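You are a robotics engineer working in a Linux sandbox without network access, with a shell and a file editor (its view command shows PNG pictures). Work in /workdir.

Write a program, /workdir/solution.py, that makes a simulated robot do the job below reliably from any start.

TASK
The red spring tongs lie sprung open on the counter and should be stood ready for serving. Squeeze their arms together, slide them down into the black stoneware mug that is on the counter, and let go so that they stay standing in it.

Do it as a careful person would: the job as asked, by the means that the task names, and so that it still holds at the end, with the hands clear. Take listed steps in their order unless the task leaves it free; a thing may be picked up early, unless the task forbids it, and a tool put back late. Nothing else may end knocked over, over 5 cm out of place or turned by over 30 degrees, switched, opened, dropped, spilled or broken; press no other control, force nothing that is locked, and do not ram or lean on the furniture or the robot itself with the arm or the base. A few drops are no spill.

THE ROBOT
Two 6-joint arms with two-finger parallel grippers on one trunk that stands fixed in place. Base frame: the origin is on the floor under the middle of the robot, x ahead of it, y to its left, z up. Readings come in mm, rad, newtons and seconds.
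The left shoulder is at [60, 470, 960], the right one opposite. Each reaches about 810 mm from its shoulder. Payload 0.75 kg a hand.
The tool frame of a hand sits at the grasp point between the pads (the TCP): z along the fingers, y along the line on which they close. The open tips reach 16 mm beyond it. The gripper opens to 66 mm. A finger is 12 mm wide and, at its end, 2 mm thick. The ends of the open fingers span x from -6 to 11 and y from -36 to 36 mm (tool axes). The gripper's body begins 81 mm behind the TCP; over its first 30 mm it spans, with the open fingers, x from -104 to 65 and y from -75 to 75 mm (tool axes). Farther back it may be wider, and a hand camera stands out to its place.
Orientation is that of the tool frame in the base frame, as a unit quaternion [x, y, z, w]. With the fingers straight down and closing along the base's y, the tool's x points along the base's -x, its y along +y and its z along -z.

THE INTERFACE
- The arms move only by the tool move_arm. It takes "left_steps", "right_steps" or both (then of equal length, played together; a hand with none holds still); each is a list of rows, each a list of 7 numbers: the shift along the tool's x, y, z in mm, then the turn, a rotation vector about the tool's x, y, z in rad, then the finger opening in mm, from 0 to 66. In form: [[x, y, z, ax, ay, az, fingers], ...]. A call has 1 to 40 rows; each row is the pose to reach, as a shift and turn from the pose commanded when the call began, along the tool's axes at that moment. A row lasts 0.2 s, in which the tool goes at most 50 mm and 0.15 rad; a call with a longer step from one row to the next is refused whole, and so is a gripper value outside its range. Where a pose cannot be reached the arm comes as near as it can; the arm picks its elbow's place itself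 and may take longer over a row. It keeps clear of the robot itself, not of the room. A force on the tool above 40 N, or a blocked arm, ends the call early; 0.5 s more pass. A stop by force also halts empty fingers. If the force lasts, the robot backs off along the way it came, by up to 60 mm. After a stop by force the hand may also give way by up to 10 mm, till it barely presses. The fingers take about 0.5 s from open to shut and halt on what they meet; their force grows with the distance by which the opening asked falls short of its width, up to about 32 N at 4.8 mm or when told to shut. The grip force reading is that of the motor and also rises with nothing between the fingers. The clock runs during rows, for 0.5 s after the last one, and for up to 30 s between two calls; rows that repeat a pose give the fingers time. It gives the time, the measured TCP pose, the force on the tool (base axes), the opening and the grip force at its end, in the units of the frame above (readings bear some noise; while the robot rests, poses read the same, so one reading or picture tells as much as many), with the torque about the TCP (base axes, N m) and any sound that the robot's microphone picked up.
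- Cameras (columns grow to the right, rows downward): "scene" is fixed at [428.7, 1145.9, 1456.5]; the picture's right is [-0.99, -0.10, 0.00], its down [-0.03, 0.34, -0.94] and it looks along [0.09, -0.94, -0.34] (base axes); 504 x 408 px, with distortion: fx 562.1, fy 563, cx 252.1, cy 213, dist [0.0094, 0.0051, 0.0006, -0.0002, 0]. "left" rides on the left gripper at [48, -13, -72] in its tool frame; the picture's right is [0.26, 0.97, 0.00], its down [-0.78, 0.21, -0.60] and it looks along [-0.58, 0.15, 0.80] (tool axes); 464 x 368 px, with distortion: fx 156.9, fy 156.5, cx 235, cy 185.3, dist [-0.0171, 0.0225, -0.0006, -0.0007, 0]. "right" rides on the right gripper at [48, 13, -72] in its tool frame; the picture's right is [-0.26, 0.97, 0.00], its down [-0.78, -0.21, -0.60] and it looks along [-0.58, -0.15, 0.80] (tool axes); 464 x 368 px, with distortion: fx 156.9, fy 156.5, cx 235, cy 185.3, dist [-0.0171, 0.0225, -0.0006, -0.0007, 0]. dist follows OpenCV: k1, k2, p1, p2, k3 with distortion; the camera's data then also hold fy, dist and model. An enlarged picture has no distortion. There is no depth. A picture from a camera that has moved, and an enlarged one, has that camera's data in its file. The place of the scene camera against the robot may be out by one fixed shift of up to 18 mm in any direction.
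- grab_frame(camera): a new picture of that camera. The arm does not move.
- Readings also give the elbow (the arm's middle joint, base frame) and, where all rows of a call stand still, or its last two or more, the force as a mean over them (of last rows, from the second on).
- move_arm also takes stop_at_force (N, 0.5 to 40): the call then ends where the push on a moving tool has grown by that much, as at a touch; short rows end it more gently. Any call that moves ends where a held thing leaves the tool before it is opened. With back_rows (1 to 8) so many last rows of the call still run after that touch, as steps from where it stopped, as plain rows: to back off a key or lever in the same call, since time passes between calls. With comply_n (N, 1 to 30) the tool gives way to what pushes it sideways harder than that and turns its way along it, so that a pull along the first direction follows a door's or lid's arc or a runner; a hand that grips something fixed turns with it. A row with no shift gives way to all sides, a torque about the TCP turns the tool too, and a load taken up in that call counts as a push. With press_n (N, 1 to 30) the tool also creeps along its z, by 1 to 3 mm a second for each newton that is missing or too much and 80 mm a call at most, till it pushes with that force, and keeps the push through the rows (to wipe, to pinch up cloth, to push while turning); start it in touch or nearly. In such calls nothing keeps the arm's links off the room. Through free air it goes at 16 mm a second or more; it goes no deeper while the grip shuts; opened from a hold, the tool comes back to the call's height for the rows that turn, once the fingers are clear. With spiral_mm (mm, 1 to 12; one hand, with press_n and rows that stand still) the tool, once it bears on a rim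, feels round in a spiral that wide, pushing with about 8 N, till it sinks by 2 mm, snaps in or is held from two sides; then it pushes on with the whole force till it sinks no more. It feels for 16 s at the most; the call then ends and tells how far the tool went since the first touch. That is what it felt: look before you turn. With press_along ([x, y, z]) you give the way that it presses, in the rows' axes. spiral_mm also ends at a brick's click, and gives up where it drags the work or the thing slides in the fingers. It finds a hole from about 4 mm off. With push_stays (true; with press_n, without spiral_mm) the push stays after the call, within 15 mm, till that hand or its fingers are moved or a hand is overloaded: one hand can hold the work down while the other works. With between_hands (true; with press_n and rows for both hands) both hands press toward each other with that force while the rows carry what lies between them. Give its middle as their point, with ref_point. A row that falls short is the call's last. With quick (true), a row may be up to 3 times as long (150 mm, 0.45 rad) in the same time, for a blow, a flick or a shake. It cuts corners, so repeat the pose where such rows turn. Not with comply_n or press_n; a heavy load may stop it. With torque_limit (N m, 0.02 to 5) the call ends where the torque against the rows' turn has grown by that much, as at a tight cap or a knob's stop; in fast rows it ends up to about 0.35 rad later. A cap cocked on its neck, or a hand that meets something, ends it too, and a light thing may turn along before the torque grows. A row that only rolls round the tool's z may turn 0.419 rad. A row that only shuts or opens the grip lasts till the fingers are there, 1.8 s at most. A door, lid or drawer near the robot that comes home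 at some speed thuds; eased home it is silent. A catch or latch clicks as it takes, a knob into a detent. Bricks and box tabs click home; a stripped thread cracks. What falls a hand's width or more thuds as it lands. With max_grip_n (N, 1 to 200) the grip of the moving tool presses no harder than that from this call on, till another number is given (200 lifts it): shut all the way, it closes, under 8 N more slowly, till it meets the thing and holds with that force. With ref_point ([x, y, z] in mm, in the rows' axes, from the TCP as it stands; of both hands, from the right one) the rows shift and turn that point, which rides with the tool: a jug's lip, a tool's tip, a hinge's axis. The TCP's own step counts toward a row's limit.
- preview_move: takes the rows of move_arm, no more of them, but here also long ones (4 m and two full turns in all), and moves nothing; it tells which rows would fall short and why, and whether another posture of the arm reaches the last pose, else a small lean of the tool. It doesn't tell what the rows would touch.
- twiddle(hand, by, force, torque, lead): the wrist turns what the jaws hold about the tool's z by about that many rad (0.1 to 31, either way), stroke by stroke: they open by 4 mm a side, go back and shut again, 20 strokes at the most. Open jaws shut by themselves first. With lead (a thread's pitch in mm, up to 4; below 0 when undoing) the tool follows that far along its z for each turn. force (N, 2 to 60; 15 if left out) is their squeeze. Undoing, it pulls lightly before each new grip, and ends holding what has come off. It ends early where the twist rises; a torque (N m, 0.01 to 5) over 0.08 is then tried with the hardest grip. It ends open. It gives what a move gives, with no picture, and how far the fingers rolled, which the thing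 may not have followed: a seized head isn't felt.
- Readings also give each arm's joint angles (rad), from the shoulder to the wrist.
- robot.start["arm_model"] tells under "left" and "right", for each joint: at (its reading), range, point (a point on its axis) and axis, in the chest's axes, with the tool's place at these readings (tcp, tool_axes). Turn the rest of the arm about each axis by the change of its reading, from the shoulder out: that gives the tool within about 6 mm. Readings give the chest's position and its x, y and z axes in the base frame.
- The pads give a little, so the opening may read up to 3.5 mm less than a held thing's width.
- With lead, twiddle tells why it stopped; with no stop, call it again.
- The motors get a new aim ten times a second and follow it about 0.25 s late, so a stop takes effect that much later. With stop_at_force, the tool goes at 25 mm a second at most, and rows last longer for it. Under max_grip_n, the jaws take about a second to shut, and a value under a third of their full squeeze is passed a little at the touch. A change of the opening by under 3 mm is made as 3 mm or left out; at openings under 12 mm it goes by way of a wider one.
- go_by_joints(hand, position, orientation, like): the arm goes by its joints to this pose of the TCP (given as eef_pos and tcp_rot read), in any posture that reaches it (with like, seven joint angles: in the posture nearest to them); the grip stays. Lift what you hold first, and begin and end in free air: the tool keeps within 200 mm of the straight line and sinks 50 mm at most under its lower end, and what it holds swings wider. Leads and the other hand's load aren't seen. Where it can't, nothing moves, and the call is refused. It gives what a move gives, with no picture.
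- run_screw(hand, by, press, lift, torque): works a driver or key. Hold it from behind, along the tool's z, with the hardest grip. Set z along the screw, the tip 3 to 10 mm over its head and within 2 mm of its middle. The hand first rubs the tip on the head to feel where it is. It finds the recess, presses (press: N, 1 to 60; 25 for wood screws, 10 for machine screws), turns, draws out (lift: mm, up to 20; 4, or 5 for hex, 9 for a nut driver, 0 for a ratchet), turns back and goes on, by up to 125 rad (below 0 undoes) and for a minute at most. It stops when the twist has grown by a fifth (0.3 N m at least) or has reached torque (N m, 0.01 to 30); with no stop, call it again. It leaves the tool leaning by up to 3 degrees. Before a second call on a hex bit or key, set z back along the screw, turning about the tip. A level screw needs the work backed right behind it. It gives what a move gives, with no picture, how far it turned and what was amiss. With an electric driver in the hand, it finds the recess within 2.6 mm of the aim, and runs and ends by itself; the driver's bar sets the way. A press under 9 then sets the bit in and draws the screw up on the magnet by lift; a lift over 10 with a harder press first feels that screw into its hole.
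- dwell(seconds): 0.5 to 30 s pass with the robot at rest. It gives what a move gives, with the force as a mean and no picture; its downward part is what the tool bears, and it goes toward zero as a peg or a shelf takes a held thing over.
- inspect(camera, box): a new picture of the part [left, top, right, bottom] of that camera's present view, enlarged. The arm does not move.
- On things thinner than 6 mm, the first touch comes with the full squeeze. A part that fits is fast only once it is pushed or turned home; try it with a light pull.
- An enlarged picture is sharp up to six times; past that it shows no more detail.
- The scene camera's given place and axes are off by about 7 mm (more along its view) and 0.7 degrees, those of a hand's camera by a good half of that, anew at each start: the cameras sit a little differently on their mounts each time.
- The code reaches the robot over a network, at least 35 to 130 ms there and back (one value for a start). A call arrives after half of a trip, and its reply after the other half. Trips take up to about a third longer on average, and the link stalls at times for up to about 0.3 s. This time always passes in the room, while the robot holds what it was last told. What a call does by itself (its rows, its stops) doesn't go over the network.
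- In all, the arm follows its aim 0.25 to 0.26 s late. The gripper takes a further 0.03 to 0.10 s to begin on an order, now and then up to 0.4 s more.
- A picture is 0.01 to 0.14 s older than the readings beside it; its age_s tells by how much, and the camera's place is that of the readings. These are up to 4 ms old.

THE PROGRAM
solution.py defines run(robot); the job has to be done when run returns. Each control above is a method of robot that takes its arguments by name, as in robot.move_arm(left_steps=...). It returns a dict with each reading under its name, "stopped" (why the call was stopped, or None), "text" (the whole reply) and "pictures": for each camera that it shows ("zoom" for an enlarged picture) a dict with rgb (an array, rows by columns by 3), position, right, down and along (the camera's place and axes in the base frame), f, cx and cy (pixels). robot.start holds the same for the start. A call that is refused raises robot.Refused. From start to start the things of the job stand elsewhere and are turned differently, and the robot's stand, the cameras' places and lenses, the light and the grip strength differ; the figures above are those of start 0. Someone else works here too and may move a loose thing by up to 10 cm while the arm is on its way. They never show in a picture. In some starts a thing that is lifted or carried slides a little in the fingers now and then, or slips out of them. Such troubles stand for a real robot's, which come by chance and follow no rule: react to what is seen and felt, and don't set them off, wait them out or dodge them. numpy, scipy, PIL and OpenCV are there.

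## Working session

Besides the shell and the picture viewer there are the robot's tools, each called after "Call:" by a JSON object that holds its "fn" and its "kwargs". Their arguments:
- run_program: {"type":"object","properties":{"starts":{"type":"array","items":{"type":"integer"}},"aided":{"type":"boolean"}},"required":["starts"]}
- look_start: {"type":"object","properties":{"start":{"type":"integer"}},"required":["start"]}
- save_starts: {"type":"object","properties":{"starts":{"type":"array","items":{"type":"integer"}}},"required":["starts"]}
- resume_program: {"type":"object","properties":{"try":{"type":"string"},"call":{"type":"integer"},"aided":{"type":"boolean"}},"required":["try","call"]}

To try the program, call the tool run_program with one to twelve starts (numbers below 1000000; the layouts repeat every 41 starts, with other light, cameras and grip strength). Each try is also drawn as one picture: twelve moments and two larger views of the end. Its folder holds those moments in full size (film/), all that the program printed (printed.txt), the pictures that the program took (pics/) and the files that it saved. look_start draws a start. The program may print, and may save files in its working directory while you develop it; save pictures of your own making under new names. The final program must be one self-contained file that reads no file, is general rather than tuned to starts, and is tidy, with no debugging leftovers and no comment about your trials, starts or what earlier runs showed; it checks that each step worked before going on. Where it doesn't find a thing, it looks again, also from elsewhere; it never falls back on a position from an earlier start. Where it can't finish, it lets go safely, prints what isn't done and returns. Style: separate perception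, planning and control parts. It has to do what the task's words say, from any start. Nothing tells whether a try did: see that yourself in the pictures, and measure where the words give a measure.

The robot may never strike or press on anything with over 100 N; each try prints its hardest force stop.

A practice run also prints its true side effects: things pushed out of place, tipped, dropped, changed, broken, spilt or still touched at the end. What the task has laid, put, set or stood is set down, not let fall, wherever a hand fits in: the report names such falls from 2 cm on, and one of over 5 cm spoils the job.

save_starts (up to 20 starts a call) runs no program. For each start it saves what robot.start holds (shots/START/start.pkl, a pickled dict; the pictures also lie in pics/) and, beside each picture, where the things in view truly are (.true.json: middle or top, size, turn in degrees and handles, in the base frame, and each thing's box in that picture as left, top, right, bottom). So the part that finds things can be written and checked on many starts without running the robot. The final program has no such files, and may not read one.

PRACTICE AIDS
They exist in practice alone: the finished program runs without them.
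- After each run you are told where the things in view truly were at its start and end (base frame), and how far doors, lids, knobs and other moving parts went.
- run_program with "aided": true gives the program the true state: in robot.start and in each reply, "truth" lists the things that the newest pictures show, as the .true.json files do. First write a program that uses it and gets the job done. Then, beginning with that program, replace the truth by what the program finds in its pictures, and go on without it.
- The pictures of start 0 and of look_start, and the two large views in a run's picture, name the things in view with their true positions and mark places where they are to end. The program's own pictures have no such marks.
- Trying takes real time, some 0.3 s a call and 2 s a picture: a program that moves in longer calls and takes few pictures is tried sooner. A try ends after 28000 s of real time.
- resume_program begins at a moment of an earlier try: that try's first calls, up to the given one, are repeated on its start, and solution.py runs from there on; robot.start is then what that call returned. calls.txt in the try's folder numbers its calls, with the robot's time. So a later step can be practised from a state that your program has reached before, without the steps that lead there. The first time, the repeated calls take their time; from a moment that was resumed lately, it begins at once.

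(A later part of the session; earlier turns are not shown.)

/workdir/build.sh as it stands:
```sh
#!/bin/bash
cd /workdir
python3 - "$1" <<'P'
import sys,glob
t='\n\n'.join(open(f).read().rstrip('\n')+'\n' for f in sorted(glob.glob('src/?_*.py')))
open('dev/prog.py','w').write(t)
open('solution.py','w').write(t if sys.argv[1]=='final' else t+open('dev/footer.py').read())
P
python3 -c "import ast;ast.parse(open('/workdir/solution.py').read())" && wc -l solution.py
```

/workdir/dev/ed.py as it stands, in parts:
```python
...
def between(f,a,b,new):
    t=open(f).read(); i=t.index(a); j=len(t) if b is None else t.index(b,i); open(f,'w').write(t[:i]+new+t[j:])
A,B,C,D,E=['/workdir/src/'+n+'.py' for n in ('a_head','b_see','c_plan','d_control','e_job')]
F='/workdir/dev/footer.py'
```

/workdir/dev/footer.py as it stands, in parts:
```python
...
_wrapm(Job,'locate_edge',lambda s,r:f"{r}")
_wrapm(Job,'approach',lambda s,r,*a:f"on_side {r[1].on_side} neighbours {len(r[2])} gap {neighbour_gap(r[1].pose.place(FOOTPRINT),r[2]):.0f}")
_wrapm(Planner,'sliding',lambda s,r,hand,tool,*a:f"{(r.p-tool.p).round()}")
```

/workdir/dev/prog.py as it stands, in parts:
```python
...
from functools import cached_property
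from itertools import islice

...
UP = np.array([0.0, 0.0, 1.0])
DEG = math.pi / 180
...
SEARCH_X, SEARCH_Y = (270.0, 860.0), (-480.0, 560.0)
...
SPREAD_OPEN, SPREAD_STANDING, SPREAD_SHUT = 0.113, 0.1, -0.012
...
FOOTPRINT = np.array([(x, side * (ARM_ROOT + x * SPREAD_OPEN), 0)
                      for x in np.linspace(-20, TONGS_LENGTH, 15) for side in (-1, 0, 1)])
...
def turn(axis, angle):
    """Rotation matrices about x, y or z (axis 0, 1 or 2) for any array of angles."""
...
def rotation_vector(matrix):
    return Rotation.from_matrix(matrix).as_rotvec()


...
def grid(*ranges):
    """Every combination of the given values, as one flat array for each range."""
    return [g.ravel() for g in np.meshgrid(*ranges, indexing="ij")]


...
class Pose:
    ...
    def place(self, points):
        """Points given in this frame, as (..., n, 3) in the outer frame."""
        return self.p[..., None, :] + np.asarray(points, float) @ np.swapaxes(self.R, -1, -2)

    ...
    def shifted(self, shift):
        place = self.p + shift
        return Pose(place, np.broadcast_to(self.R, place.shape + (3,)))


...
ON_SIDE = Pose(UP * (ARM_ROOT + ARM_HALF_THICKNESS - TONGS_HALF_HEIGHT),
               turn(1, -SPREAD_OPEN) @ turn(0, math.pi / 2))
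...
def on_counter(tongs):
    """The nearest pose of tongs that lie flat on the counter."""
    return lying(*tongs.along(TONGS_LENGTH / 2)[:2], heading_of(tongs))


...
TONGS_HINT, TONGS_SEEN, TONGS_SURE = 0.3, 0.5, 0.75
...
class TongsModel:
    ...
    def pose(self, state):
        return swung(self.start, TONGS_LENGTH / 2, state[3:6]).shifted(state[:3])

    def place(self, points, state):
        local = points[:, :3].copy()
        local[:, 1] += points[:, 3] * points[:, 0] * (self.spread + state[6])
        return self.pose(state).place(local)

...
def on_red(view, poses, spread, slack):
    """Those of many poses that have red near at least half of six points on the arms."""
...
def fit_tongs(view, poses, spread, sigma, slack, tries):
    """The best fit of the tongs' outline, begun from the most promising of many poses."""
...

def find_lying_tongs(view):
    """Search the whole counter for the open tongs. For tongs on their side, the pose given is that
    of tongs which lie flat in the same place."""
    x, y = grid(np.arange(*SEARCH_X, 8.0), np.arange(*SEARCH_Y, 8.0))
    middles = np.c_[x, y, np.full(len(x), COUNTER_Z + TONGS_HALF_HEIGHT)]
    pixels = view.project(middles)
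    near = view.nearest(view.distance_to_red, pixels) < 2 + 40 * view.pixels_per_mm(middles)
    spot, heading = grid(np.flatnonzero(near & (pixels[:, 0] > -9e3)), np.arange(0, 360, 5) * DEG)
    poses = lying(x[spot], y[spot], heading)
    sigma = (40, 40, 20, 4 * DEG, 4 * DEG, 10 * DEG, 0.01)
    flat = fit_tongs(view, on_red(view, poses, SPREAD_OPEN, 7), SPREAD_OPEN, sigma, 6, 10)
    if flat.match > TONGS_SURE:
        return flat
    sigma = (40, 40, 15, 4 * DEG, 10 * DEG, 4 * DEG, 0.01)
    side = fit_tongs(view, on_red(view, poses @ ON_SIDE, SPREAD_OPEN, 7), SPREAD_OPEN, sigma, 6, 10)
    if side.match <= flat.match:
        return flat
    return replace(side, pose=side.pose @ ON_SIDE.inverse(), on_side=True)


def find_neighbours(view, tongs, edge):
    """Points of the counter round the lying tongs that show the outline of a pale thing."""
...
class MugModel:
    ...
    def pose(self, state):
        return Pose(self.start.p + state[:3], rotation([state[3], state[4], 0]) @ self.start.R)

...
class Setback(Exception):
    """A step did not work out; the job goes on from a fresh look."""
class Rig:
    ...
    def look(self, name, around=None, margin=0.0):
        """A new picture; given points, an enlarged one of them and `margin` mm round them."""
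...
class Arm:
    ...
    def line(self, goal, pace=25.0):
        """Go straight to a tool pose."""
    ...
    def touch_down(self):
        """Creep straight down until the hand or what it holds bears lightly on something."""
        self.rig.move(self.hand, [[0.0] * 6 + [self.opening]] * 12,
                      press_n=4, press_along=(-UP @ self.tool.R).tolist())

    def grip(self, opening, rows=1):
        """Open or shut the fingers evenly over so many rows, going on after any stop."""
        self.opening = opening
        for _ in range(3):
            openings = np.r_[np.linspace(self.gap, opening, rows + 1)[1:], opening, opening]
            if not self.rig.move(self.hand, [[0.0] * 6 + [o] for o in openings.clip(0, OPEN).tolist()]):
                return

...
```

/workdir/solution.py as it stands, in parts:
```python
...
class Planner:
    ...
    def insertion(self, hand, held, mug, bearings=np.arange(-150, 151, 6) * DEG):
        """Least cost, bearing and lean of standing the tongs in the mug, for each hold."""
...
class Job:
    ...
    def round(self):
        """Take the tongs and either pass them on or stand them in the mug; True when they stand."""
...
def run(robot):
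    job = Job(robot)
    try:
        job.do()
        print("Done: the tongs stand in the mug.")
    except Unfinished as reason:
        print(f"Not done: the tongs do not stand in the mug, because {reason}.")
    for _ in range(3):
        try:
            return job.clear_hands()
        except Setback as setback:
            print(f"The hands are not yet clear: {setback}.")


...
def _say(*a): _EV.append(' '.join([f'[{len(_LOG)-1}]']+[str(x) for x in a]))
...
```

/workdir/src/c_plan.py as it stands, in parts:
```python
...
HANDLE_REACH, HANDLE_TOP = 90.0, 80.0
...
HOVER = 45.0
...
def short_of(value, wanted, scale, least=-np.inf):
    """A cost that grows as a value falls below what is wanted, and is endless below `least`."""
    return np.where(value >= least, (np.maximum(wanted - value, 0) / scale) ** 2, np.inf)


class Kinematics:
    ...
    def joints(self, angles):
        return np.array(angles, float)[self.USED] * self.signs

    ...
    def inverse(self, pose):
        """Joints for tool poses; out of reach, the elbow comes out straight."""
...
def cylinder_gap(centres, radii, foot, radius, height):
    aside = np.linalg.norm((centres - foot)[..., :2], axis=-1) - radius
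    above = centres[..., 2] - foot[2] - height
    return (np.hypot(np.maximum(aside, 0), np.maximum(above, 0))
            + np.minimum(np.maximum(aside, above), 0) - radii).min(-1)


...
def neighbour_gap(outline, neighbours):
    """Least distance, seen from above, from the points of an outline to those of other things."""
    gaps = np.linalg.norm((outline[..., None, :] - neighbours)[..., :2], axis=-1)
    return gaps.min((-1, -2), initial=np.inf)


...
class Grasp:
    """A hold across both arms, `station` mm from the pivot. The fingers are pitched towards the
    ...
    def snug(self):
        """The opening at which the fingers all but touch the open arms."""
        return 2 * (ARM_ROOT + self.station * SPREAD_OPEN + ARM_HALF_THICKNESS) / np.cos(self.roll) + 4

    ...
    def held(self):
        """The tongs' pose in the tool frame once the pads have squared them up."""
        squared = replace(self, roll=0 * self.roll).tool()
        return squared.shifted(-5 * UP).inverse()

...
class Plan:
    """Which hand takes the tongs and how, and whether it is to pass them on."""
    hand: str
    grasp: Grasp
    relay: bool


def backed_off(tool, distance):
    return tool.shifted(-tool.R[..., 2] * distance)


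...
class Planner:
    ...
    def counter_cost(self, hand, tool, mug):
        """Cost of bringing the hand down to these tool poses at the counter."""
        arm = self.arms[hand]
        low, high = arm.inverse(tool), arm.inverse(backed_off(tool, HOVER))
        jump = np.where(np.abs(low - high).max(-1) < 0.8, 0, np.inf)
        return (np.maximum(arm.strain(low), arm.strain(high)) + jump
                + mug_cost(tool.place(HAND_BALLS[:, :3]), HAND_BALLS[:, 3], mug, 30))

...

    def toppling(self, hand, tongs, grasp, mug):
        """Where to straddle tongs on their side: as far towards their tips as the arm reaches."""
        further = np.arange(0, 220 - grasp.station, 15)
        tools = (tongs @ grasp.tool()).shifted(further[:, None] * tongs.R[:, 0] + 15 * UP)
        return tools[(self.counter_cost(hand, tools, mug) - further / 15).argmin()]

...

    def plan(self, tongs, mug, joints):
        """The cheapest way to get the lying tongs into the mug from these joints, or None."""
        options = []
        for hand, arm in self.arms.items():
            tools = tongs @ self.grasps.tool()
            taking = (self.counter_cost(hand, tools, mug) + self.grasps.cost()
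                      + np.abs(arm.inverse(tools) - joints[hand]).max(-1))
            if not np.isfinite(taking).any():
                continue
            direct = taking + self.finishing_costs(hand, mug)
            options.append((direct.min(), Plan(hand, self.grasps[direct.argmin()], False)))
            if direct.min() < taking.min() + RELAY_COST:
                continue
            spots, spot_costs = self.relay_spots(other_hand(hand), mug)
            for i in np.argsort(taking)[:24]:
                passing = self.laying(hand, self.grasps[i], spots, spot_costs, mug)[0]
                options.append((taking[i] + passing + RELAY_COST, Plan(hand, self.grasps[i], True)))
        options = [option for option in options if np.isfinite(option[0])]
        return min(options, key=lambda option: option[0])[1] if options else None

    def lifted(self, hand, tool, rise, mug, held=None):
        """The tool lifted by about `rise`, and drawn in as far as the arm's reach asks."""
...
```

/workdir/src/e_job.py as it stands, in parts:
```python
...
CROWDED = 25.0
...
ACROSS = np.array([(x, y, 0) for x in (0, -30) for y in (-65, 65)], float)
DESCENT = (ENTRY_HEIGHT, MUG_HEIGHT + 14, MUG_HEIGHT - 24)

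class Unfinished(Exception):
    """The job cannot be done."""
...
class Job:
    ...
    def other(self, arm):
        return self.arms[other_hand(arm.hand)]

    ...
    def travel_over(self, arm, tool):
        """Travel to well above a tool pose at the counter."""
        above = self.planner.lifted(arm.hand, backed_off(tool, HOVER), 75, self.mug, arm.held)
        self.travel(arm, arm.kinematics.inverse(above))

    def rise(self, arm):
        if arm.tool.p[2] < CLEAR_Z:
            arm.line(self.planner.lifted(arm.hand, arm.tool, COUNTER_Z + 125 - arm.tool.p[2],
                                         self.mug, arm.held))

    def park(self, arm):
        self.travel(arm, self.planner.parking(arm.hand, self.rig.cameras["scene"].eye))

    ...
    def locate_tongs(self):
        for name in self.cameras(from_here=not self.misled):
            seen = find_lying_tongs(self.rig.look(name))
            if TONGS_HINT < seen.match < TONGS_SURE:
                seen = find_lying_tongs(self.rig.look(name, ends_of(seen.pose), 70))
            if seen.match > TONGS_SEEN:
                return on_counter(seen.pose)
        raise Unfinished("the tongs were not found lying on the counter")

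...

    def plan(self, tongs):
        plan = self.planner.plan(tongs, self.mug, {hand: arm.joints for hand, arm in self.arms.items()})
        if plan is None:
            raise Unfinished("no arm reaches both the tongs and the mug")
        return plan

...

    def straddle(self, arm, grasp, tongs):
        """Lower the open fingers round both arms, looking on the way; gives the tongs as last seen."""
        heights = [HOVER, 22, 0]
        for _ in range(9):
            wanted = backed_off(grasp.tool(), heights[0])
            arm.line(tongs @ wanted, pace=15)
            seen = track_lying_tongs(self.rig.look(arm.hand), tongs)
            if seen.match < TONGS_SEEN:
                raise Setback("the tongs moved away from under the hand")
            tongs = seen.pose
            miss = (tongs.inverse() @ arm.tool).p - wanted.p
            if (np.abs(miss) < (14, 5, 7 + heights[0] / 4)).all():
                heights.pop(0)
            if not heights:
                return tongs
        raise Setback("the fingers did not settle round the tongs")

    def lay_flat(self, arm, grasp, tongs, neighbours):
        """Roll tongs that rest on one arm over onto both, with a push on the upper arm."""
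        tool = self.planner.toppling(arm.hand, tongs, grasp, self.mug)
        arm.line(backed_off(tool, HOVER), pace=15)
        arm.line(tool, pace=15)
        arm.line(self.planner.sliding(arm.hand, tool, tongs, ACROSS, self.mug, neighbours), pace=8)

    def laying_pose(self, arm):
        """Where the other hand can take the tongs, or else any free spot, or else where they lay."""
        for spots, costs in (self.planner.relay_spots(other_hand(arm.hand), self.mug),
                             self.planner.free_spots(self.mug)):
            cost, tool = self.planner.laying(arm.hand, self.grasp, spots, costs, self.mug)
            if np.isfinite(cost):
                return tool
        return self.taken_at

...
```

```bash
cd /workdir; grep -v -E "find_mug" runs/023_start46/events.txt | grep -E -B1 -A1 "sliding" | cut -c1-100 | head -30; grep -E "find_lying_tongs right|plan" runs/023_start46/events.txt | cut -c1-130 | head -20
```

```text
[16] follow right [497. -15. 967.] err [ 0.2 -1.6 -0.8] q [ 0.9  0.7  0.8 -0.3  1.2  1.1] F27 gap 66
[16] sliding [ 8. 65.  0.]
[17] follow right [490.  33. 961.] err [0.2 1.2 0. ] q [ 0.9  1.1  0.3 -0.3  1.4  1.1] F11 gap 66.0 
--
[25] follow right [495.  -8. 968.] err [-0.1 -0.7  0.1] q [ 0.9  0.8  0.7 -0.3  1.2  1.2] F27 gap 66
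[25] sliding [11. 64.  0.]
[26] follow right [488.  32. 959.] err [1.2 0.7 0.1] q [ 1.   1.1  0.2 -0.3  1.4  1.2] F8 gap 66.0 t
--
[35] follow right [493.   6. 967.] err [ 0.9  0.4 -0.6] q [ 1.   0.9  0.6 -0.4  1.3  1.3] F30 gap 66
[35] sliding [16. 63.  0.]
[36] follow right [486.  35. 957.] err [0.4 1.2 0.2] q [ 1.   1.   0.3 -0.4  1.4  1.3] F7 gap 66.0 t
--
[45] follow right [493.   7. 968.] err [ 0.9  0.7 -0.3] q [ 1.   0.9  0.6 -0.4  1.3  1.3] F30 gap 66
[45] sliding [17. 63.  0.]
[46] follow right [486.  35. 947.] err [-0.1  1.7 -9.3] q [ 1.   1.1  0.3 -0.4  1.4  1.3] F14 gap 66
--
[54] follow right [509.   0. 972.] err [1.5 0.2 0.6] q [ 0.9  0.8  0.7 -0.3  1.1  1.3] F29 gap 66.0 
[54] sliding [17. 63.  0.]
[55] follow right [506.  38. 962.] err [ 0.2  1.2 -0.1] q [ 0.9  1.1  0.3 -0.3  1.3  1.3] F14 gap 66
--
[64] follow right [493.   8. 970.] err [-0.2 -1.1 -1.6] q [ 0.9  0.8  0.8 -0.3  1.1  1.4] F27 gap 66
[64] sliding [20. 62.  0.]
[65] follow right [495.  42. 960.] err [ 1.8 -0.5 -0.9] q [ 1.   1.1  0.2 -0.3  1.4  1.4] F9 gap 66.
--
[74] follow right [496.  11. 969.] err [ 2.  -0.7 -2.5] q [ 0.9  0.8  0.7 -0.3  1.2  1.4] F28 gap 66
[74] sliding [22. 61.  0.]
[75] follow right [493.  42. 950.] err [-0.2  1.4 -9.2] q [ 1.   1.   0.4 -0.3  1.3  1.4] F9 gap 66.
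--
[87] follow right [485.  12. 970.] err [ 1.5 -0.2 -0.4] q [ 0.9  0.8  0.7 -0.2  1.2  1.4] F27 gap 66
[87] sliding [22. 61.  0.]
[11] plan right s105 p25 r14 f0 relay False
[14] find_lying_tongs right grab 0.71 [494. -11. 940.] dir [ 0.99 -0.12 -0.04] sp 0.111 err [-8. -3.  1.] 0.9s
[14] plan right s105 p25 r14 f0 relay False
[21] plan right s105 p30 r14 f0 relay False
[23] find_lying_tongs right grab 0.65 [492.  -4. 940.] dir [ 0.99 -0.16 -0.03] sp 0.109 err [-8. -3.  1.] 0.8s
[23] plan right s105 p25 r14 f0 relay False
[31] plan right s105 p25 r21 f0 relay False
[33] find_lying_tongs right grab 0.75 [491.   8. 941.] dir [ 0.97 -0.25 -0.04] sp 0.110 err [-10.  -3.   2.] 0.8s
[33] plan right s105 p30 r14 f0 relay False
[41] plan right s105 p25 r21 f0 relay False
[43] find_lying_tongs right grab 0.73 [492.   9. 941.] dir [ 0.97 -0.26 -0.04] sp 0.109 err [-9. -3.  2.] 0.7s
[43] plan right s105 p30 r14 f0 relay False
[50] plan right s105 p25 r21 f0 relay False
[52] find_lying_tongs right grab 0.73 [493.   9. 940.] dir [ 0.96 -0.26 -0.04] sp 0.108 err [-8. -3.  1.] 0.9s
[52] plan right s105 p25 r21 f0 relay False
[60] plan right s105 p25 r21 f0 relay False
[62] find_lying_tongs right grab 0.60 [493.  14. 939.] dir [ 0.95 -0.31 -0.03] sp 0.110 err [-8. -5. -0.] 0.7s
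[62] plan right s105 p25 r21 f0 relay False
[70] plan right s105 p25 r21 f0 relay False
[72] find_lying_tongs right grab 0.61 [494.  17. 939.] dir [ 0.94 -0.33 -0.03] sp 0.111 err [-7. -4. -0.] 0.7s
```

```bash
cd /workdir; python3 - <<'P'
import sys; sys.path.insert(0,'/workdir/dev'); from ed import *
sub(A,"from itertools import islice","from itertools import islice, product")
between(B,'def find_lying_tongs','    x, y = grid(np.arange(*SEARCH_X','''def find_lying_tongs(view, direction=np.zeros(3)):
    """Search the whole counter for the open tongs. For tongs on their side, the pose given is that
    of tongs which lie flat in the same place; from above their two ends look alike, so they are
    taken not to point against `direction`."""
''')
sub(B,'''    side = fit_tongs(view, on_red(view, poses @ ON_SIDE, SPREAD_OPEN, 7), SPREAD_OPEN, sigma, 6, 10)
''','''    poses = poses[poses.R[..., 0] @ direction >= 0] @ ON_SIDE
    side = fit_tongs(view, on_red(view, poses, SPREAD_OPEN, 7), SPREAD_OPEN, sigma, 6, 10)
''')
sub(B,"return replace(side, pose=side.pose @ ON_SIDE.inverse(), on_side=True)","return replace(side, pose=on_counter(side.pose), on_side=True)")
between(C,'''    """Which hand takes the tongs and how''','def backed_off','''    """Which hand takes the tongs and how, and whether it is to pass them on. For tongs on their
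    side, `sweep` tells how far the open hand is to move across them instead."""
    hand: str
    grasp: Grasp
    relay: bool = False
    sweep: float = 0.0


def cheapest(options):
    """The best of some (cost, plan) pairs, or None if none can be carried out."""
    options = [option for option in options if np.isfinite(option[0])]
    return min(options, key=lambda option: option[0])[1] if options else None


''')
between(C,'    def toppling(self','    def plan(self','''    def pushing_cost(self, hand, tools, tongs, shift, mug):
        """Cost of pushing the lying tongs by `shift`, with a hand that starts at `tools`."""
        outline = tongs.shifted(shift).place(FOOTPRINT)
        return (self.counter_cost(hand, tools.shifted(shift), mug)
                + short_of(outline[..., 0].min(-1) - self.edge, 20, 5)
                + short_of(cylinder_gap(outline, 0, mug, HANDLE_REACH, HANDLE_TOP), 10, 10))

    def sliding(self, hand, tool, tongs, mug, neighbours):
        """Where to slide the lying tongs so that their tips won't catch anything as they shut."""
        shifts = turn(2, np.arange(0, 360, 30) * DEG)[:, None, :, 0] * np.array([[0], [22], [45]])
        gaps = neighbour_gap(tongs.shifted(shifts).place(FOOTPRINT), neighbours)
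        cost = (np.minimum(self.pushing_cost(hand, tool, tongs, shifts, mug), 1e4)
                + short_of(gaps, 40, 3))
        way, stage = np.unravel_index(cost[:, 1:].argmin(), cost[:, 1:].shape)
        return tool.shifted(shifts[cost.sum(1).argmin(), -1])

    def toppling(self, tongs, mug, joints):
        """The cheapest way to roll tongs off their side, pushing near their tips, or None."""
        grasps = Grasp(*grid(np.arange(110, 221, 22.0), np.arange(-45, 46, 15) * DEG, [0.0],
                             [0, math.pi]))
        tools, options = tongs @ grasps.tool(), []
        for (hand, arm), sweep in product(self.arms.items(), (-65.0, 65.0)):
            cost = (self.counter_cost(hand, tools, mug) - grasps.station / 30
                    + self.pushing_cost(hand, tools, tongs, sweep * tongs.R[:, 1], mug)
                    + 2 * np.abs(arm.inverse(tools) - joints[hand]).max(-1))
            options.append((cost.min(), Plan(hand, grasps[cost.argmin()], sweep=sweep)))
        return cheapest(options)

''')
between(C,'        shifts = turn(2, np.arange(0, 360, 30) * DEG)[:, None, :, 0]','    def toppling(self','''        shifts = turn(2, np.arange(0, 360, 30) * DEG)[:, None, :, 0] * np.array([[22], [45]])
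        gaps = neighbour_gap(tongs.shifted(shifts).place(FOOTPRINT), neighbours)
        cost = (self.pushing_cost(hand, tool, tongs, shifts, mug) + short_of(gaps, 40, 3)).sum(1)
        return tool.shifted(shifts[cost.argmin(), -1]) if np.isfinite(cost.min()) else tool

''')
sub(C,'''        options = [option for option in options if np.isfinite(option[0])]
        return min(options, key=lambda option: option[0])[1] if options else None

    def lifted''','''        return cheapest(options)

    def lifted''')
sub(C,"Plan(hand, self.grasps[direct.argmin()], False)","Plan(hand, self.grasps[direct.argmin()])")
sub(C,"Plan(hand, self.grasps[i], True)","Plan(hand, self.grasps[i], relay=True)")
between(E,"ASIDE = ","DESCENT = ","")
sub(E,"return on_counter(seen.pose)","return replace(seen, pose=on_counter(seen.pose))")
between(E,'    def plan(self, tongs):','    def straddle','''    def plan(self, seen):
        choose = self.planner.toppling if seen.on_side else self.planner.plan
        plan = choose(seen.pose, self.mug, {hand: arm.joints for hand, arm in self.arms.items()})
        if plan is None:
            raise Unfinished("no arm reaches both the tongs and the mug")
        return plan

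    def approach(self, seen):
        """Bring a hand over the tongs until its own camera's view bears out the plan.
        Gives the plan, the tongs' pose and what lies close to them."""
        plan = self.plan(seen)
        for _ in range(4):
            arm = self.arms[plan.hand]
            self.park(self.other(arm))
            aimed = seen.pose @ plan.grasp.tool()
            self.travel_over(arm, aimed)
            view = self.rig.look(plan.hand)
            seen = find_lying_tongs(view, seen.pose.R[:, 0])
            self.misled = seen.match < TONGS_SEEN
            if self.misled:
                raise Setback("the tongs were not under the hand")
            plan = self.plan(seen)
            change = aimed.inverse() @ seen.pose @ plan.grasp.tool()
            if (plan.hand == arm.hand and np.linalg.norm(change.p) < 40
                    and np.linalg.norm(rotation_vector(change.R)) < 20 * DEG):
                return plan, seen.pose, find_neighbours(view, seen.pose, self.planner.edge)
        raise Setback("no steady view of the tongs")

    def pick(self, seen):
        """Squeeze both arms of the tongs together, away from anything they might catch, and lift."""
        plan, tongs, neighbours = self.approach(seen)
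        arm, grasp = self.arms[plan.hand], plan.grasp
        if plan.sweep:
            self.lay_flat(arm, plan, tongs)
            raise Setback("the tongs lay on their side")
        tongs = self.straddle(arm, grasp, tongs)
        arm.grip(grasp.snug())
        arm.touch_down()
        if neighbour_gap(tongs.place(FOOTPRINT), neighbours) < CROWDED:
            arm.grip(grasp.snug() - 14)
            arm.line(self.planner.sliding(arm.hand, arm.tool.shifted(3 * UP), tongs, self.mug,
                                          neighbours), pace=8)
        arm.grip(0)
        if not arm.squeezing:
            raise Setback("the fingers did not close on both arms of the tongs")
        self.grasp, self.taken_at, arm.held = grasp, arm.tool, grasp.held()
        self.rise(arm)
        return plan

''')
between(E,'    def lay_flat(self','    def laying_pose','''    def lay_flat(self, arm, plan, tongs):
        """Roll tongs that rest on one arm over onto both, with a push on the upper arm."""
        tool = (tongs @ plan.grasp.tool()).shifted(15 * UP)
        arm.line(backed_off(tool, HOVER), pace=15)
        arm.line(tool, pace=15)
        arm.line(tool.shifted(plan.sweep * tongs.R[:, 1]), pace=10)

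''')
sub(F,'''f"on_side {r[1].on_side} neighbours {len(r[2])} gap {neighbour_gap(r[1].pose.place(FOOTPRINT),r[2]):.0f}"''','''f"sweep {r[0].sweep} neighbours {len(r[2])} gap {neighbour_gap(r[1].place(FOOTPRINT),r[2]):.0f}"''')
P
./build.sh dev
```

```text
1776 solution.py
```

Call:
{"fn": "resume_program", "kwargs": {"try": "015_start46", "call": 24, "aided": true}}

```text
start 46: the program ran to its end; ended at 135 s after 55 calls; force stops 0; side effects: none; picture: runs/024_start46/film.png
truly, at the start (base frame, mm): tongs middle [550.0, 160.0, 935.0], turned 27.0 degrees; fat mug top [636.0, -109.0, 924.0], turned -118.0 degrees; stoneware mug middle [628.0, -124.0, 966.0], turned -118.0 degrees
truly, at the end (base frame, mm): tongs middle [590.0, -120.0, 1056.0], turned 27.0 degrees; fat mug top [636.0, -109.0, 924.0], turned -118.0 degrees; left front burner knob middle [480.0, -725.0, 935.0], turned to 0.0 degrees (shut 0.0, open 240.0)
truly, parts that move: left front burner knob turns from 0 (shut) to 240 (open) degrees: 0 at the start, 0 to 0 on the way, 0 at the end; top cutlery drawer slides from 0 (shut) to 420 (open) mm: 0 at the start, 0 to 0 on the way, 0 at the end
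Starting over: the tongs lay on their side.
Done: the tongs stand in the mug.
```

Call:
{"fn": "resume_program", "kwargs": {"try": "015_start54", "call": 32, "aided": true}}

```text
start 54: the program ran to its end; ended at 183 s after 67 calls; force stops 0; side effects: none; picture: runs/025_start54/film.png
truly, at the start (base frame, mm): tongs middle [447.0, 99.0, 935.0], turned 40.0 degrees; fat mug top [422.0, -140.0, 924.0], turned -75.0 degrees; stoneware mug middle [426.0, -156.0, 966.0], turned -75.0 degrees; coffee drawer middle [536.0, 602.0, 747.0], slid to 0.0 (shut 0.0, open 420.0)
truly, at the end (base frame, mm): tongs middle [430.0, -133.0, 1060.0], turned -120.0 degrees; fat mug top [422.0, -140.0, 924.0], turned -75.0 degrees; left front burner knob middle [430.0, -725.0, 935.0], turned to 0.0 degrees (shut 0.0, open 240.0); stoneware mug middle [426.0, -157.0, 966.0], turned -75.0 degrees; left back burner knob middle [540.0, -725.0, 935.0], turned to 0.0 degrees (shut 0.0, open 240.0)
truly, parts that move: coffee drawer slides from 0 (shut) to 420 (open) mm: 0 at the start, 0 to 0 on the way, 0 at the end; left front burner knob turns from 0 (shut) to 240 (open) degrees: 0 at the start, 0 to 0 on the way, 0 at the end; left back burner knob turns from 0 (shut) to 240 (open) degrees: 0 at the start, 0 to 0 on the way, 0 at the end; top cutlery drawer slides from 0 (shut) to 420 (open) mm: 0 at the start, 0 to 0 on the way, 0 at the end
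Starting over: the tongs were not under the hand.
Starting over: the tongs lay on their side.
Done: the tongs stand in the mug.
```

Call:
{"fn": "resume_program", "kwargs": {"try": "014_start22", "call": 11, "aided": true}}

```text
start 22: the program ran to its end; ended at 115 s after 53 calls; force stops 0; side effects: none; picture: runs/026_start22/film.png
truly, at the start (base frame, mm): tongs middle [603.0, 184.0, 935.0], turned 9.0 degrees; fat mug top [551.0, -55.0, 924.0], turned 123.0 degrees; stoneware mug middle [542.0, -41.0, 966.0], turned 123.0 degrees
truly, at the end (base frame, mm): tongs middle [518.0, -20.0, 1053.0], turned -57.0 degrees; fat mug top [551.0, -55.0, 924.0], turned 124.0 degrees; left front burner knob middle [480.0, -725.0, 935.0], turned to 0.0 degrees (shut 0.0, open 240.0)
truly, parts that move: left front burner knob turns from 0 (shut) to 240 (open) degrees: 0 at the start, 0 to 0 on the way, 0 at the end; top cutlery drawer slides from 0 (shut) to 420 (open) mm: 0 at the start, 0 to 0 on the way, 0 at the end
Done: the tongs stand in the mug.
```

```bash
cd /workdir; python3 - <<'P'
import sys; sys.path.insert(0,'/workdir/dev'); from ed import *
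sub(E,'''        if plan is None:
            raise Unfinished("no arm reaches both the tongs and the mug")
''','''        if plan is None:
            self.misled = True
            raise Setback("the tongs or the mug seem to be out of reach")
''')
sub(E,'print(f"Not done: the tongs do not stand in the mug, because {reason}.")','print(f"Not done: the tongs were not stood in the mug, because {reason}.")')
P
cat > dev/inject_mug.py <<'P'

# ---- dev only: a wrong belief about the mug, as after a nudge that was not seen
_stand0=Job.stand; _sm={'done':False}
def _stand(s,arm):
    if not _sm['done']:
        _sm['done']=True
        rng=np.random.default_rng(int(abs(s.rig.robot.start['left_eef_pos'][0])*10))
        for _ in range(30):
            a=rng.uniform(0,6.283); d=rng.uniform(85,100)*np.array([np.cos(a),np.sin(a),0])
            if 400<(s.mug+d)[0]<730 and np.isfinite(s.planner.insertion(arm.hand,arm.held,s.mug+d)[0]): break
        s.mug=s.mug+d; _say('INJECT mug',d.round())
    return _stand0(s,arm)
Job.stand=_stand
P
./build.sh dev; cat dev/inject_mug.py >> solution.py
```

```text
1777 solution.py
```

Call:
{"fn": "run_program", "kwargs": {"starts": [50,51,57,58,59,60,62,66], "aided": true}}

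```text
start 50: the program ran to its end; ended at 112 s after 67 calls; force stops 1, the hardest at 40 N; side effects: none; picture: runs/027_start50/film.png
truly, at the start (base frame, mm): tongs middle [446.0, -89.0, 935.0], turned 92.0 degrees; fat mug top [547.0, -255.0, 924.0], turned 3.0 degrees; stoneware mug middle [564.0, -254.0, 966.0], turned 3.0 degrees
truly, at the end (base frame, mm): tongs middle [560.0, -297.0, 1058.0], turned 119.0 degrees; fat mug top [547.0, -255.0, 924.0], turned 3.0 degrees; stoneware mug middle [564.0, -254.0, 966.0], turned 3.0 degrees; left front burner knob middle [430.0, -775.0, 935.0], turned to 0.0 degrees (shut 0.0, open 240.0)
truly, parts that move: top cutlery drawer slides from 0 (shut) to 420 (open) mm: 0 at the start, 0 to 0 on the way, 0 at the end; left front burner knob turns from 0 (shut) to 240 (open) degrees: 0 at the start, 0 to 0 on the way, 0 at the end
Starting over: the fingers did not settle round the tongs.
Done: the tongs stand in the mug.

start 51: the program ran to its end; ended at 130 s after 66 calls; force stops 0; side effects: none; picture: runs/027_start51/film.png
truly, at the start (base frame, mm): tongs middle [567.0, 176.0, 935.0], turned 150.0 degrees; stoneware mug middle [622.0, -104.0, 966.0], turned 93.0 degrees; pod drawer middle [744.0, 643.0, 1194.0], slid to 0.0 (shut 0.0, open 85.0); coffee drawer middle [536.0, 552.0, 747.0], slid to 0.0 (shut 0.0, open 420.0)
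truly, at the end (base frame, mm): tongs middle [618.0, -118.0, 1064.0], turned -28.0 degrees; fat mug top [623.0, -121.0, 924.0], turned 93.0 degrees; left front burner knob middle [430.0, -775.0, 935.0], turned to 0.0 degrees (shut 0.0, open 240.0)
truly, parts that move: pod drawer slides from 0 (shut) to 85 (open) mm: 0 at the start, 0 to 0 on the way, 0 at the end; coffee drawer slides from 0 (shut) to 420 (open) mm: 0 at the start, 0 to 0 on the way, 0 at the end; left front burner knob turns from 0 (shut) to 240 (open) degrees: 0 at the start, 0 to 0 on the way, 0 at the end; top cutlery drawer slides from 0 (shut) to 420 (open) mm: 0 at the start, 0 to 0 on the way, 0 at the end
Done: the tongs stand in the mug.

start 57: the program ran to its end; ended at 184 s after 83 calls; force stops 0; side effects: none; picture: runs/027_start57/film.png
truly, at the start (base frame, mm): tongs middle [605.0, 211.0, 935.0], turned -103.0 degrees; fat mug top [499.0, -175.0, 924.0], turned -8.0 degrees; stoneware mug middle [516.0, -178.0, 966.0], turned -8.0 degrees; coffee drawer middle [536.0, 602.0, 747.0], slid to 0.0 (shut 0.0, open 420.0); pod drawer middle [744.0, 693.0, 1194.0], slid to 0.0 (shut 0.0, open 85.0)
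truly, at the end (base frame, mm): tongs middle [450.0, -173.0, 1060.0], turned -19.0 degrees; fat mug top [499.0, -175.0, 924.0], turned -8.0 degrees; left front burner knob middle [430.0, -725.0, 935.0], turned to 0.0 degrees (shut 0.0, open 240.0); stoneware mug middle [515.0, -178.0, 966.0], turned -8.0 degrees; left back burner knob middle [540.0, -725.0, 935.0], turned to 0.0 degrees (shut 0.0, open 240.0)
truly, parts that move: coffee drawer slides from 0 (shut) to 420 (open) mm: 0 at the start, 0 to 0 on the way, 0 at the end; pod drawer slides from 0 (shut) to 85 (open) mm: 0 at the start, 0 to 0 on the way, 0 at the end; left front burner knob turns from 0 (shut) to 240 (open) degrees: 0 at the start, 0 to 0 on the way, 0 at the end; left back burner knob turns from 0 (shut) to 240 (open) degrees: 0 at the start, 0 to 0 on the way, 0 at the end; top cutlery drawer slides from 0 (shut) to 420 (open) mm: 0 at the start, 0 to 0 on the way, 0 at the end
Starting over: the tongs moved away from under the hand.
Starting over: the fingers did not close on both arms of the tongs.
Starting over: the tongs slipped out of the fingers.
Done: the tongs stand in the mug.

start 58: the program ran to its end; ended at 74 s after 41 calls; force stops 0; side effects: none; picture: runs/027_start58/film.png
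truly, at the start (base frame, mm): tongs middle [554.0, 275.0, 935.0], turned 110.0 degrees; fat mug top [570.0, -41.0, 924.0], turned -5.0 degrees; stoneware mug middle [587.0, -43.0, 966.0], turned -5.0 degrees
truly, at the end (base frame, mm): tongs middle [528.0, -20.0, 1056.0], turned -40.0 degrees; fat mug top [570.0, -41.0, 924.0], turned -6.0 degrees; left front burner knob middle [430.0, -725.0, 935.0], turned to 0.0 degrees (shut 0.0, open 240.0); left back burner knob middle [540.0, -725.0, 935.0], turned to 0.0 degrees (shut 0.0, open 240.0)
truly, parts that move: left front burner knob turns from 0 (shut) to 240 (open) degrees: 0 at the start, 0 to 0 on the way, 0 at the end; left back burner knob turns from 0 (shut) to 240 (open) degrees: 0 at the start, 0 to 0 on the way, 0 at the end; top cutlery drawer slides from 0 (shut) to 420 (open) mm: 0 at the start, 0 to 0 on the way, 0 at the end; coffee drawer slides from 0 (shut) to 420 (open) mm: 0 at the start, 0 to 0 on the way, 0 at the end
Done: the tongs stand in the mug.

start 59: the program ran to its end; ended at 127 s after 62 calls; force stops 0; side effects: none; picture: runs/027_start59/film.png
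truly, at the start (base frame, mm): tongs middle [420.0, 128.0, 935.0], turned 71.0 degrees; stoneware mug middle [526.0, -206.0, 966.0], turned -127.0 degrees; tent card middle [654.0, 215.0, 968.0], turned -118.0 degrees
truly, at the end (base frame, mm): tongs middle [529.0, -207.0, 1067.0], turned 22.0 degrees; stoneware mug middle [526.0, -206.0, 966.0], turned -127.0 degrees
truly, parts that move: top cutlery drawer slides from 0 (shut) to 420 (open) mm: 0 at the start, 0 to 0 on the way, 0 at the end; coffee drawer slides from 0 (shut) to 420 (open) mm: 0 at the start, 0 to 0 on the way, 0 at the end
Done: the tongs stand in the mug.

start 60: the program ran to its end; ended at 93 s after 51 calls; force stops 0; side effects: none; picture: runs/027_start60/film.png
truly, at the start (base frame, mm): tongs middle [393.0, 296.0, 935.0], turned 63.0 degrees; left front burner knob middle [430.0, -725.0, 935.0], turned to 0.0 degrees (shut 0.0, open 240.0); stoneware mug middle [555.0, -49.0, 966.0], turned 47.0 degrees; tent card middle [724.0, 315.0, 968.0], turned -118.0 degrees; right front burner knob middle [430.0, -835.0, 935.0], turned to 0.0 degrees (shut 0.0, open 240.0)
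truly, at the end (base frame, mm): tongs middle [497.0, -41.0, 1056.0], turned -36.0 degrees; fat mug top [543.0, -61.0, 924.0], turned 47.0 degrees; left front burner knob middle [430.0, -725.0, 935.0], turned to 0.0 degrees (shut 0.0, open 240.0); left back burner knob middle [540.0, -725.0, 935.0], turned to 0.0 degrees (shut 0.0, open 240.0)
truly, parts that move: left front burner knob turns from 0 (shut) to 240 (open) degrees: 0 at the start, 0 to 0 on the way, 0 at the end; right front burner knob turns from 0 (shut) to 240 (open) degrees: 0 at the start, 0 to 0 on the way, 0 at the end; left back burner knob turns from 0 (shut) to 240 (open) degrees: 0 at the start, 0 to 0 on the way, 0 at the end; top cutlery drawer slides from 0 (shut) to 420 (open) mm: 0 at the start, 0 to 0 on the way, 0 at the end; coffee drawer slides from 0 (shut) to 420 (open) mm: 0 at the start, 0 to 0 on the way, 0 at the end
Done: the tongs stand in the mug.

start 62: the program ran to its end; ended at 78 s after 41 calls; force stops 0; side effects: none; picture: runs/027_start62/film.png
truly, at the start (base frame, mm): tongs middle [491.0, 159.0, 935.0], turned 152.0 degrees; stoneware mug middle [460.0, -108.0, 966.0], turned -135.0 degrees
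truly, at the end (base frame, mm): tongs middle [425.0, -85.0, 1053.0], turned -24.0 degrees; fat mug top [472.0, -96.0, 924.0], turned -135.0 degrees; left front burner knob middle [430.0, -775.0, 935.0], turned to 0.0 degrees (shut 0.0, open 240.0)
truly, parts that move: top cutlery drawer slides from 0 (shut) to 420 (open) mm: 0 at the start, 0 to 0 on the way, 0 at the end; coffee drawer slides from 0 (shut) to 420 (open) mm: 0 at the start, 0 to 0 on the way, 0 at the end; left front burner knob turns from 0 (shut) to 240 (open) degrees: 0 at the start, 0 to 0 on the way, 0 at the end
Done: the tongs stand in the mug.

start 66: the program ran to its end; ended at 153 s after 74 calls; force stops 0; side effects: none; picture: runs/027_start66/film.png
truly, at the start (base frame, mm): tongs middle [454.0, 62.0, 935.0], turned -173.0 degrees; stoneware mug middle [527.0, -181.0, 966.0], turned 41.0 degrees; pod drawer middle [744.0, 593.0, 1194.0], slid to 0.0 (shut 0.0, open 85.0); coffee drawer middle [536.0, 502.0, 747.0], slid to 0.0 (shut 0.0, open 420.0)
truly, at the end (base frame, mm): tongs middle [495.0, -215.0, 1060.0], turned 49.0 degrees; stoneware mug middle [527.0, -181.0, 966.0], turned 41.0 degrees
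truly, parts that move: pod drawer slides from 0 (shut) to 85 (open) mm: 0 at the start, 0 to 0 on the way, 0 at the end; coffee drawer slides from 0 (shut) to 420 (open) mm: 0 at the start, 0 to 0 on the way, 0 at the end; top cutlery drawer slides from 0 (shut) to 420 (open) mm: 0 at the start, 0 to 0 on the way, 0 at the end
Done: the tongs stand in the mug.
```

```bash
cd /workdir; grep -v -E "find_mug" runs/027_start50/events.txt | head -40 | cut -c1-150
```

```text
[6] locate_edge 344.0
[7] find_lying_tongs scene grab 0.79 [ 464. -139.  925.] dir [-0.04  1.    0.  ] sp 0.109 err [  3. -19. -10.] 0.3s
[7] plan right s120 p10 r0 f1 relay False
[8] follow left [ 300.  472. 1181.] err [-0.5  1.9  0.7] q [ 0.  -0.5  1.7  0.   1.6 -0. ] F16 gap 65.9 t5.0
[9] follow right [ 430. -152. 1054.] err [ 0.4 -0.6 -7.6] q [0.7 0.4 1.  0.1 1.6 2.2] F24 gap 65.9 t10.5
[10] find_lying_tongs right grab 0.91 [ 463. -130.  925.] dir [-0.    1.   -0.04] sp 0.113 err [  2. -10. -10.] 0.1s
[10] plan right s120 p10 r0 f1 relay False
[10] approach sweep 0.0 neighbours 0 gap inf
[11] follow right [ 463. -111.  976.] err [-1.1  0.1 -0.6] q [0.7 0.6 0.9 0.1 1.5 2.3] F27 gap 65.9 t13.8
[12] track_lying_tongs right grab 0.87 [ 461. -130.  926.] dir [ 0.    1.   -0.04] sp 0.113 err [  0. -10.  -9.] 0.0s
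[13] follow right [ 465. -108.  953.] err [ 0.8 -0.5 -0.6] q [0.7 0.7 0.9 0.2 1.6 2.3] F30 gap 65.9 t15.6
[14] track_lying_tongs right grab 0.84 [ 459. -132.  925.] dir [ 0.    1.   -0.05] sp 0.110 err [ -2. -12. -10.] 0.1s
[15] follow right [ 463. -107.  939.] err [ 2.7 -1.3  7.4] q [0.7 0.7 0.9 0.2 1.5 2.3] F16 gap 65.2 t17.2
[16] track_lying_tongs right grab 0.81 [ 458. -133.  924.] dir [ 0.    1.   -0.05] sp 0.109 err [ -3. -13. -11.] 0.1s
[17] follow right [ 463. -108.  938.] err [ 3.1 -0.   8.1] q [0.7 0.7 0.9 0.2 1.5 2.2] F29 gap 65.7 t18.6
[18] track_lying_tongs right grab 0.80 [ 459. -135.  923.] dir [ 0.    1.   -0.05] sp 0.109 err [ -2. -15. -12.] 0.1s
[19] follow right [ 462. -108.  938.] err [2.6 1.8 8.4] q [0.7 0.7 0.9 0.2 1.5 2.2] F26 gap 65.9 t20.1
[20] track_lying_tongs right grab 0.83 [ 458. -138.  922.] dir [ 0.    1.   -0.04] sp 0.108 err [ -3. -18. -13.] 0.0s
[21] follow right [ 460. -110.  937.] err [1.  3.1 8.3] q [0.7 0.7 1.  0.2 1.5 2.2] F40 gap 65.9 t21.4
[22] track_lying_tongs right grab 0.88 [ 458. -141.  921.] dir [ 0.    1.   -0.03] sp 0.109 err [ -3. -21. -14.] 0.0s
[23] STOP stopped in row 2 (right hand): the force on the tool passed its limit at 40 N (the readings are from after the stop); the commanded pose is 
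[24] follow right [ 459. -111.  937.] err [-0.1  4.7  8.5] q [0.7 0.7 1.  0.2 1.4 2.2] F14 gap 65.1 t24.4
[25] track_lying_tongs right grab 0.88 [ 459. -143.  921.] dir [ 0.    1.   -0.03] sp 0.109 err [ -2. -23. -14.] 0.0s
[26] follow right [ 459. -112.  936.] err [-1.2  5.9  8.7] q [0.7 0.6 1.  0.2 1.4 2.2] F31 gap 65.7 t25.8
[27] track_lying_tongs right grab 0.87 [ 459. -144.  920.] dir [-0.    1.   -0.03] sp 0.109 err [ -2. -24. -15.] 0.0s
[28] follow right [ 459. -112.  936.] err [-1.   6.8  8.8] q [0.7 0.6 1.  0.2 1.4 2.2] F39 gap 65.7 t27.2
[29] track_lying_tongs right grab 0.88 [ 459. -145.  920.] dir [-0.    1.   -0.02] sp 0.109 err [ -2. -25. -15.] 0.0s
[30] follow right [ 432. -151. 1011.] err [  7.1  -8.9 -34.4] q [0.6 0.5 1.  0.1 1.7 2.3] F10 gap 65.9 t29.5
[31] follow right [ 296. -471. 1188.] err [-4.4 -1.5  7.9] q [-0.  -0.6  1.7  0.   1.6 -0. ] F14 gap 65.9 t35.5
[33] find_lying_tongs scene grab 0.76 [ 463. -124.  933.] dir [-0.    1.    0.01] sp 0.105 err [ 7. -3. -2.] 0.3s
[33] plan right s120 p15 r0 f0 relay False
[34] follow right [ 450. -123. 1055.] err [ 1.9  2.4 -7.8] q [ 0.6  0.5  0.9  0.2  1.6 -0.9] F8 gap 65.9 t42.9
[35] find_lying_tongs right grab 0.94 [ 458. -128.  929.] dir [ 0.03  1.   -0.05] sp 0.109 err [ 2. -7. -6.] 0.1s
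[35] plan right s120 p15 r0 f0 relay False
[35] approach sweep 0.0 neighbours 0 gap inf
[36] follow right [ 458. -115.  980.] err [-0.4 -1.6 -1.4] q [ 0.7  0.5  1.1  0.2  1.4 -0.9] F7 gap 65.9 t46.0
[37] track_lying_tongs right grab 0.86 [ 457. -126.  929.] dir [ 0.02  1.   -0.05] sp 0.112 err [ 1. -5. -6.] 0.0s
[38] follow right [ 457. -107.  955.] err [ 0.1 -1.  -3.8] q [ 0.7  0.5  1.1  0.1  1.3 -0.9] F21 gap 65.9 t47.6
[39] track_lying_tongs right grab 0.83 [ 457. -124.  929.] dir [ 0.02  1.   -0.05] sp 0.111 err [ 1. -3. -6.] 0.1s
[40] follow right [ 457. -101.  938.] err [-0.5 -1.3  1.4] q [ 0.7  0.5  1.2  0.1  1.2 -0.9] F21 gap 65.9 t49.3
```

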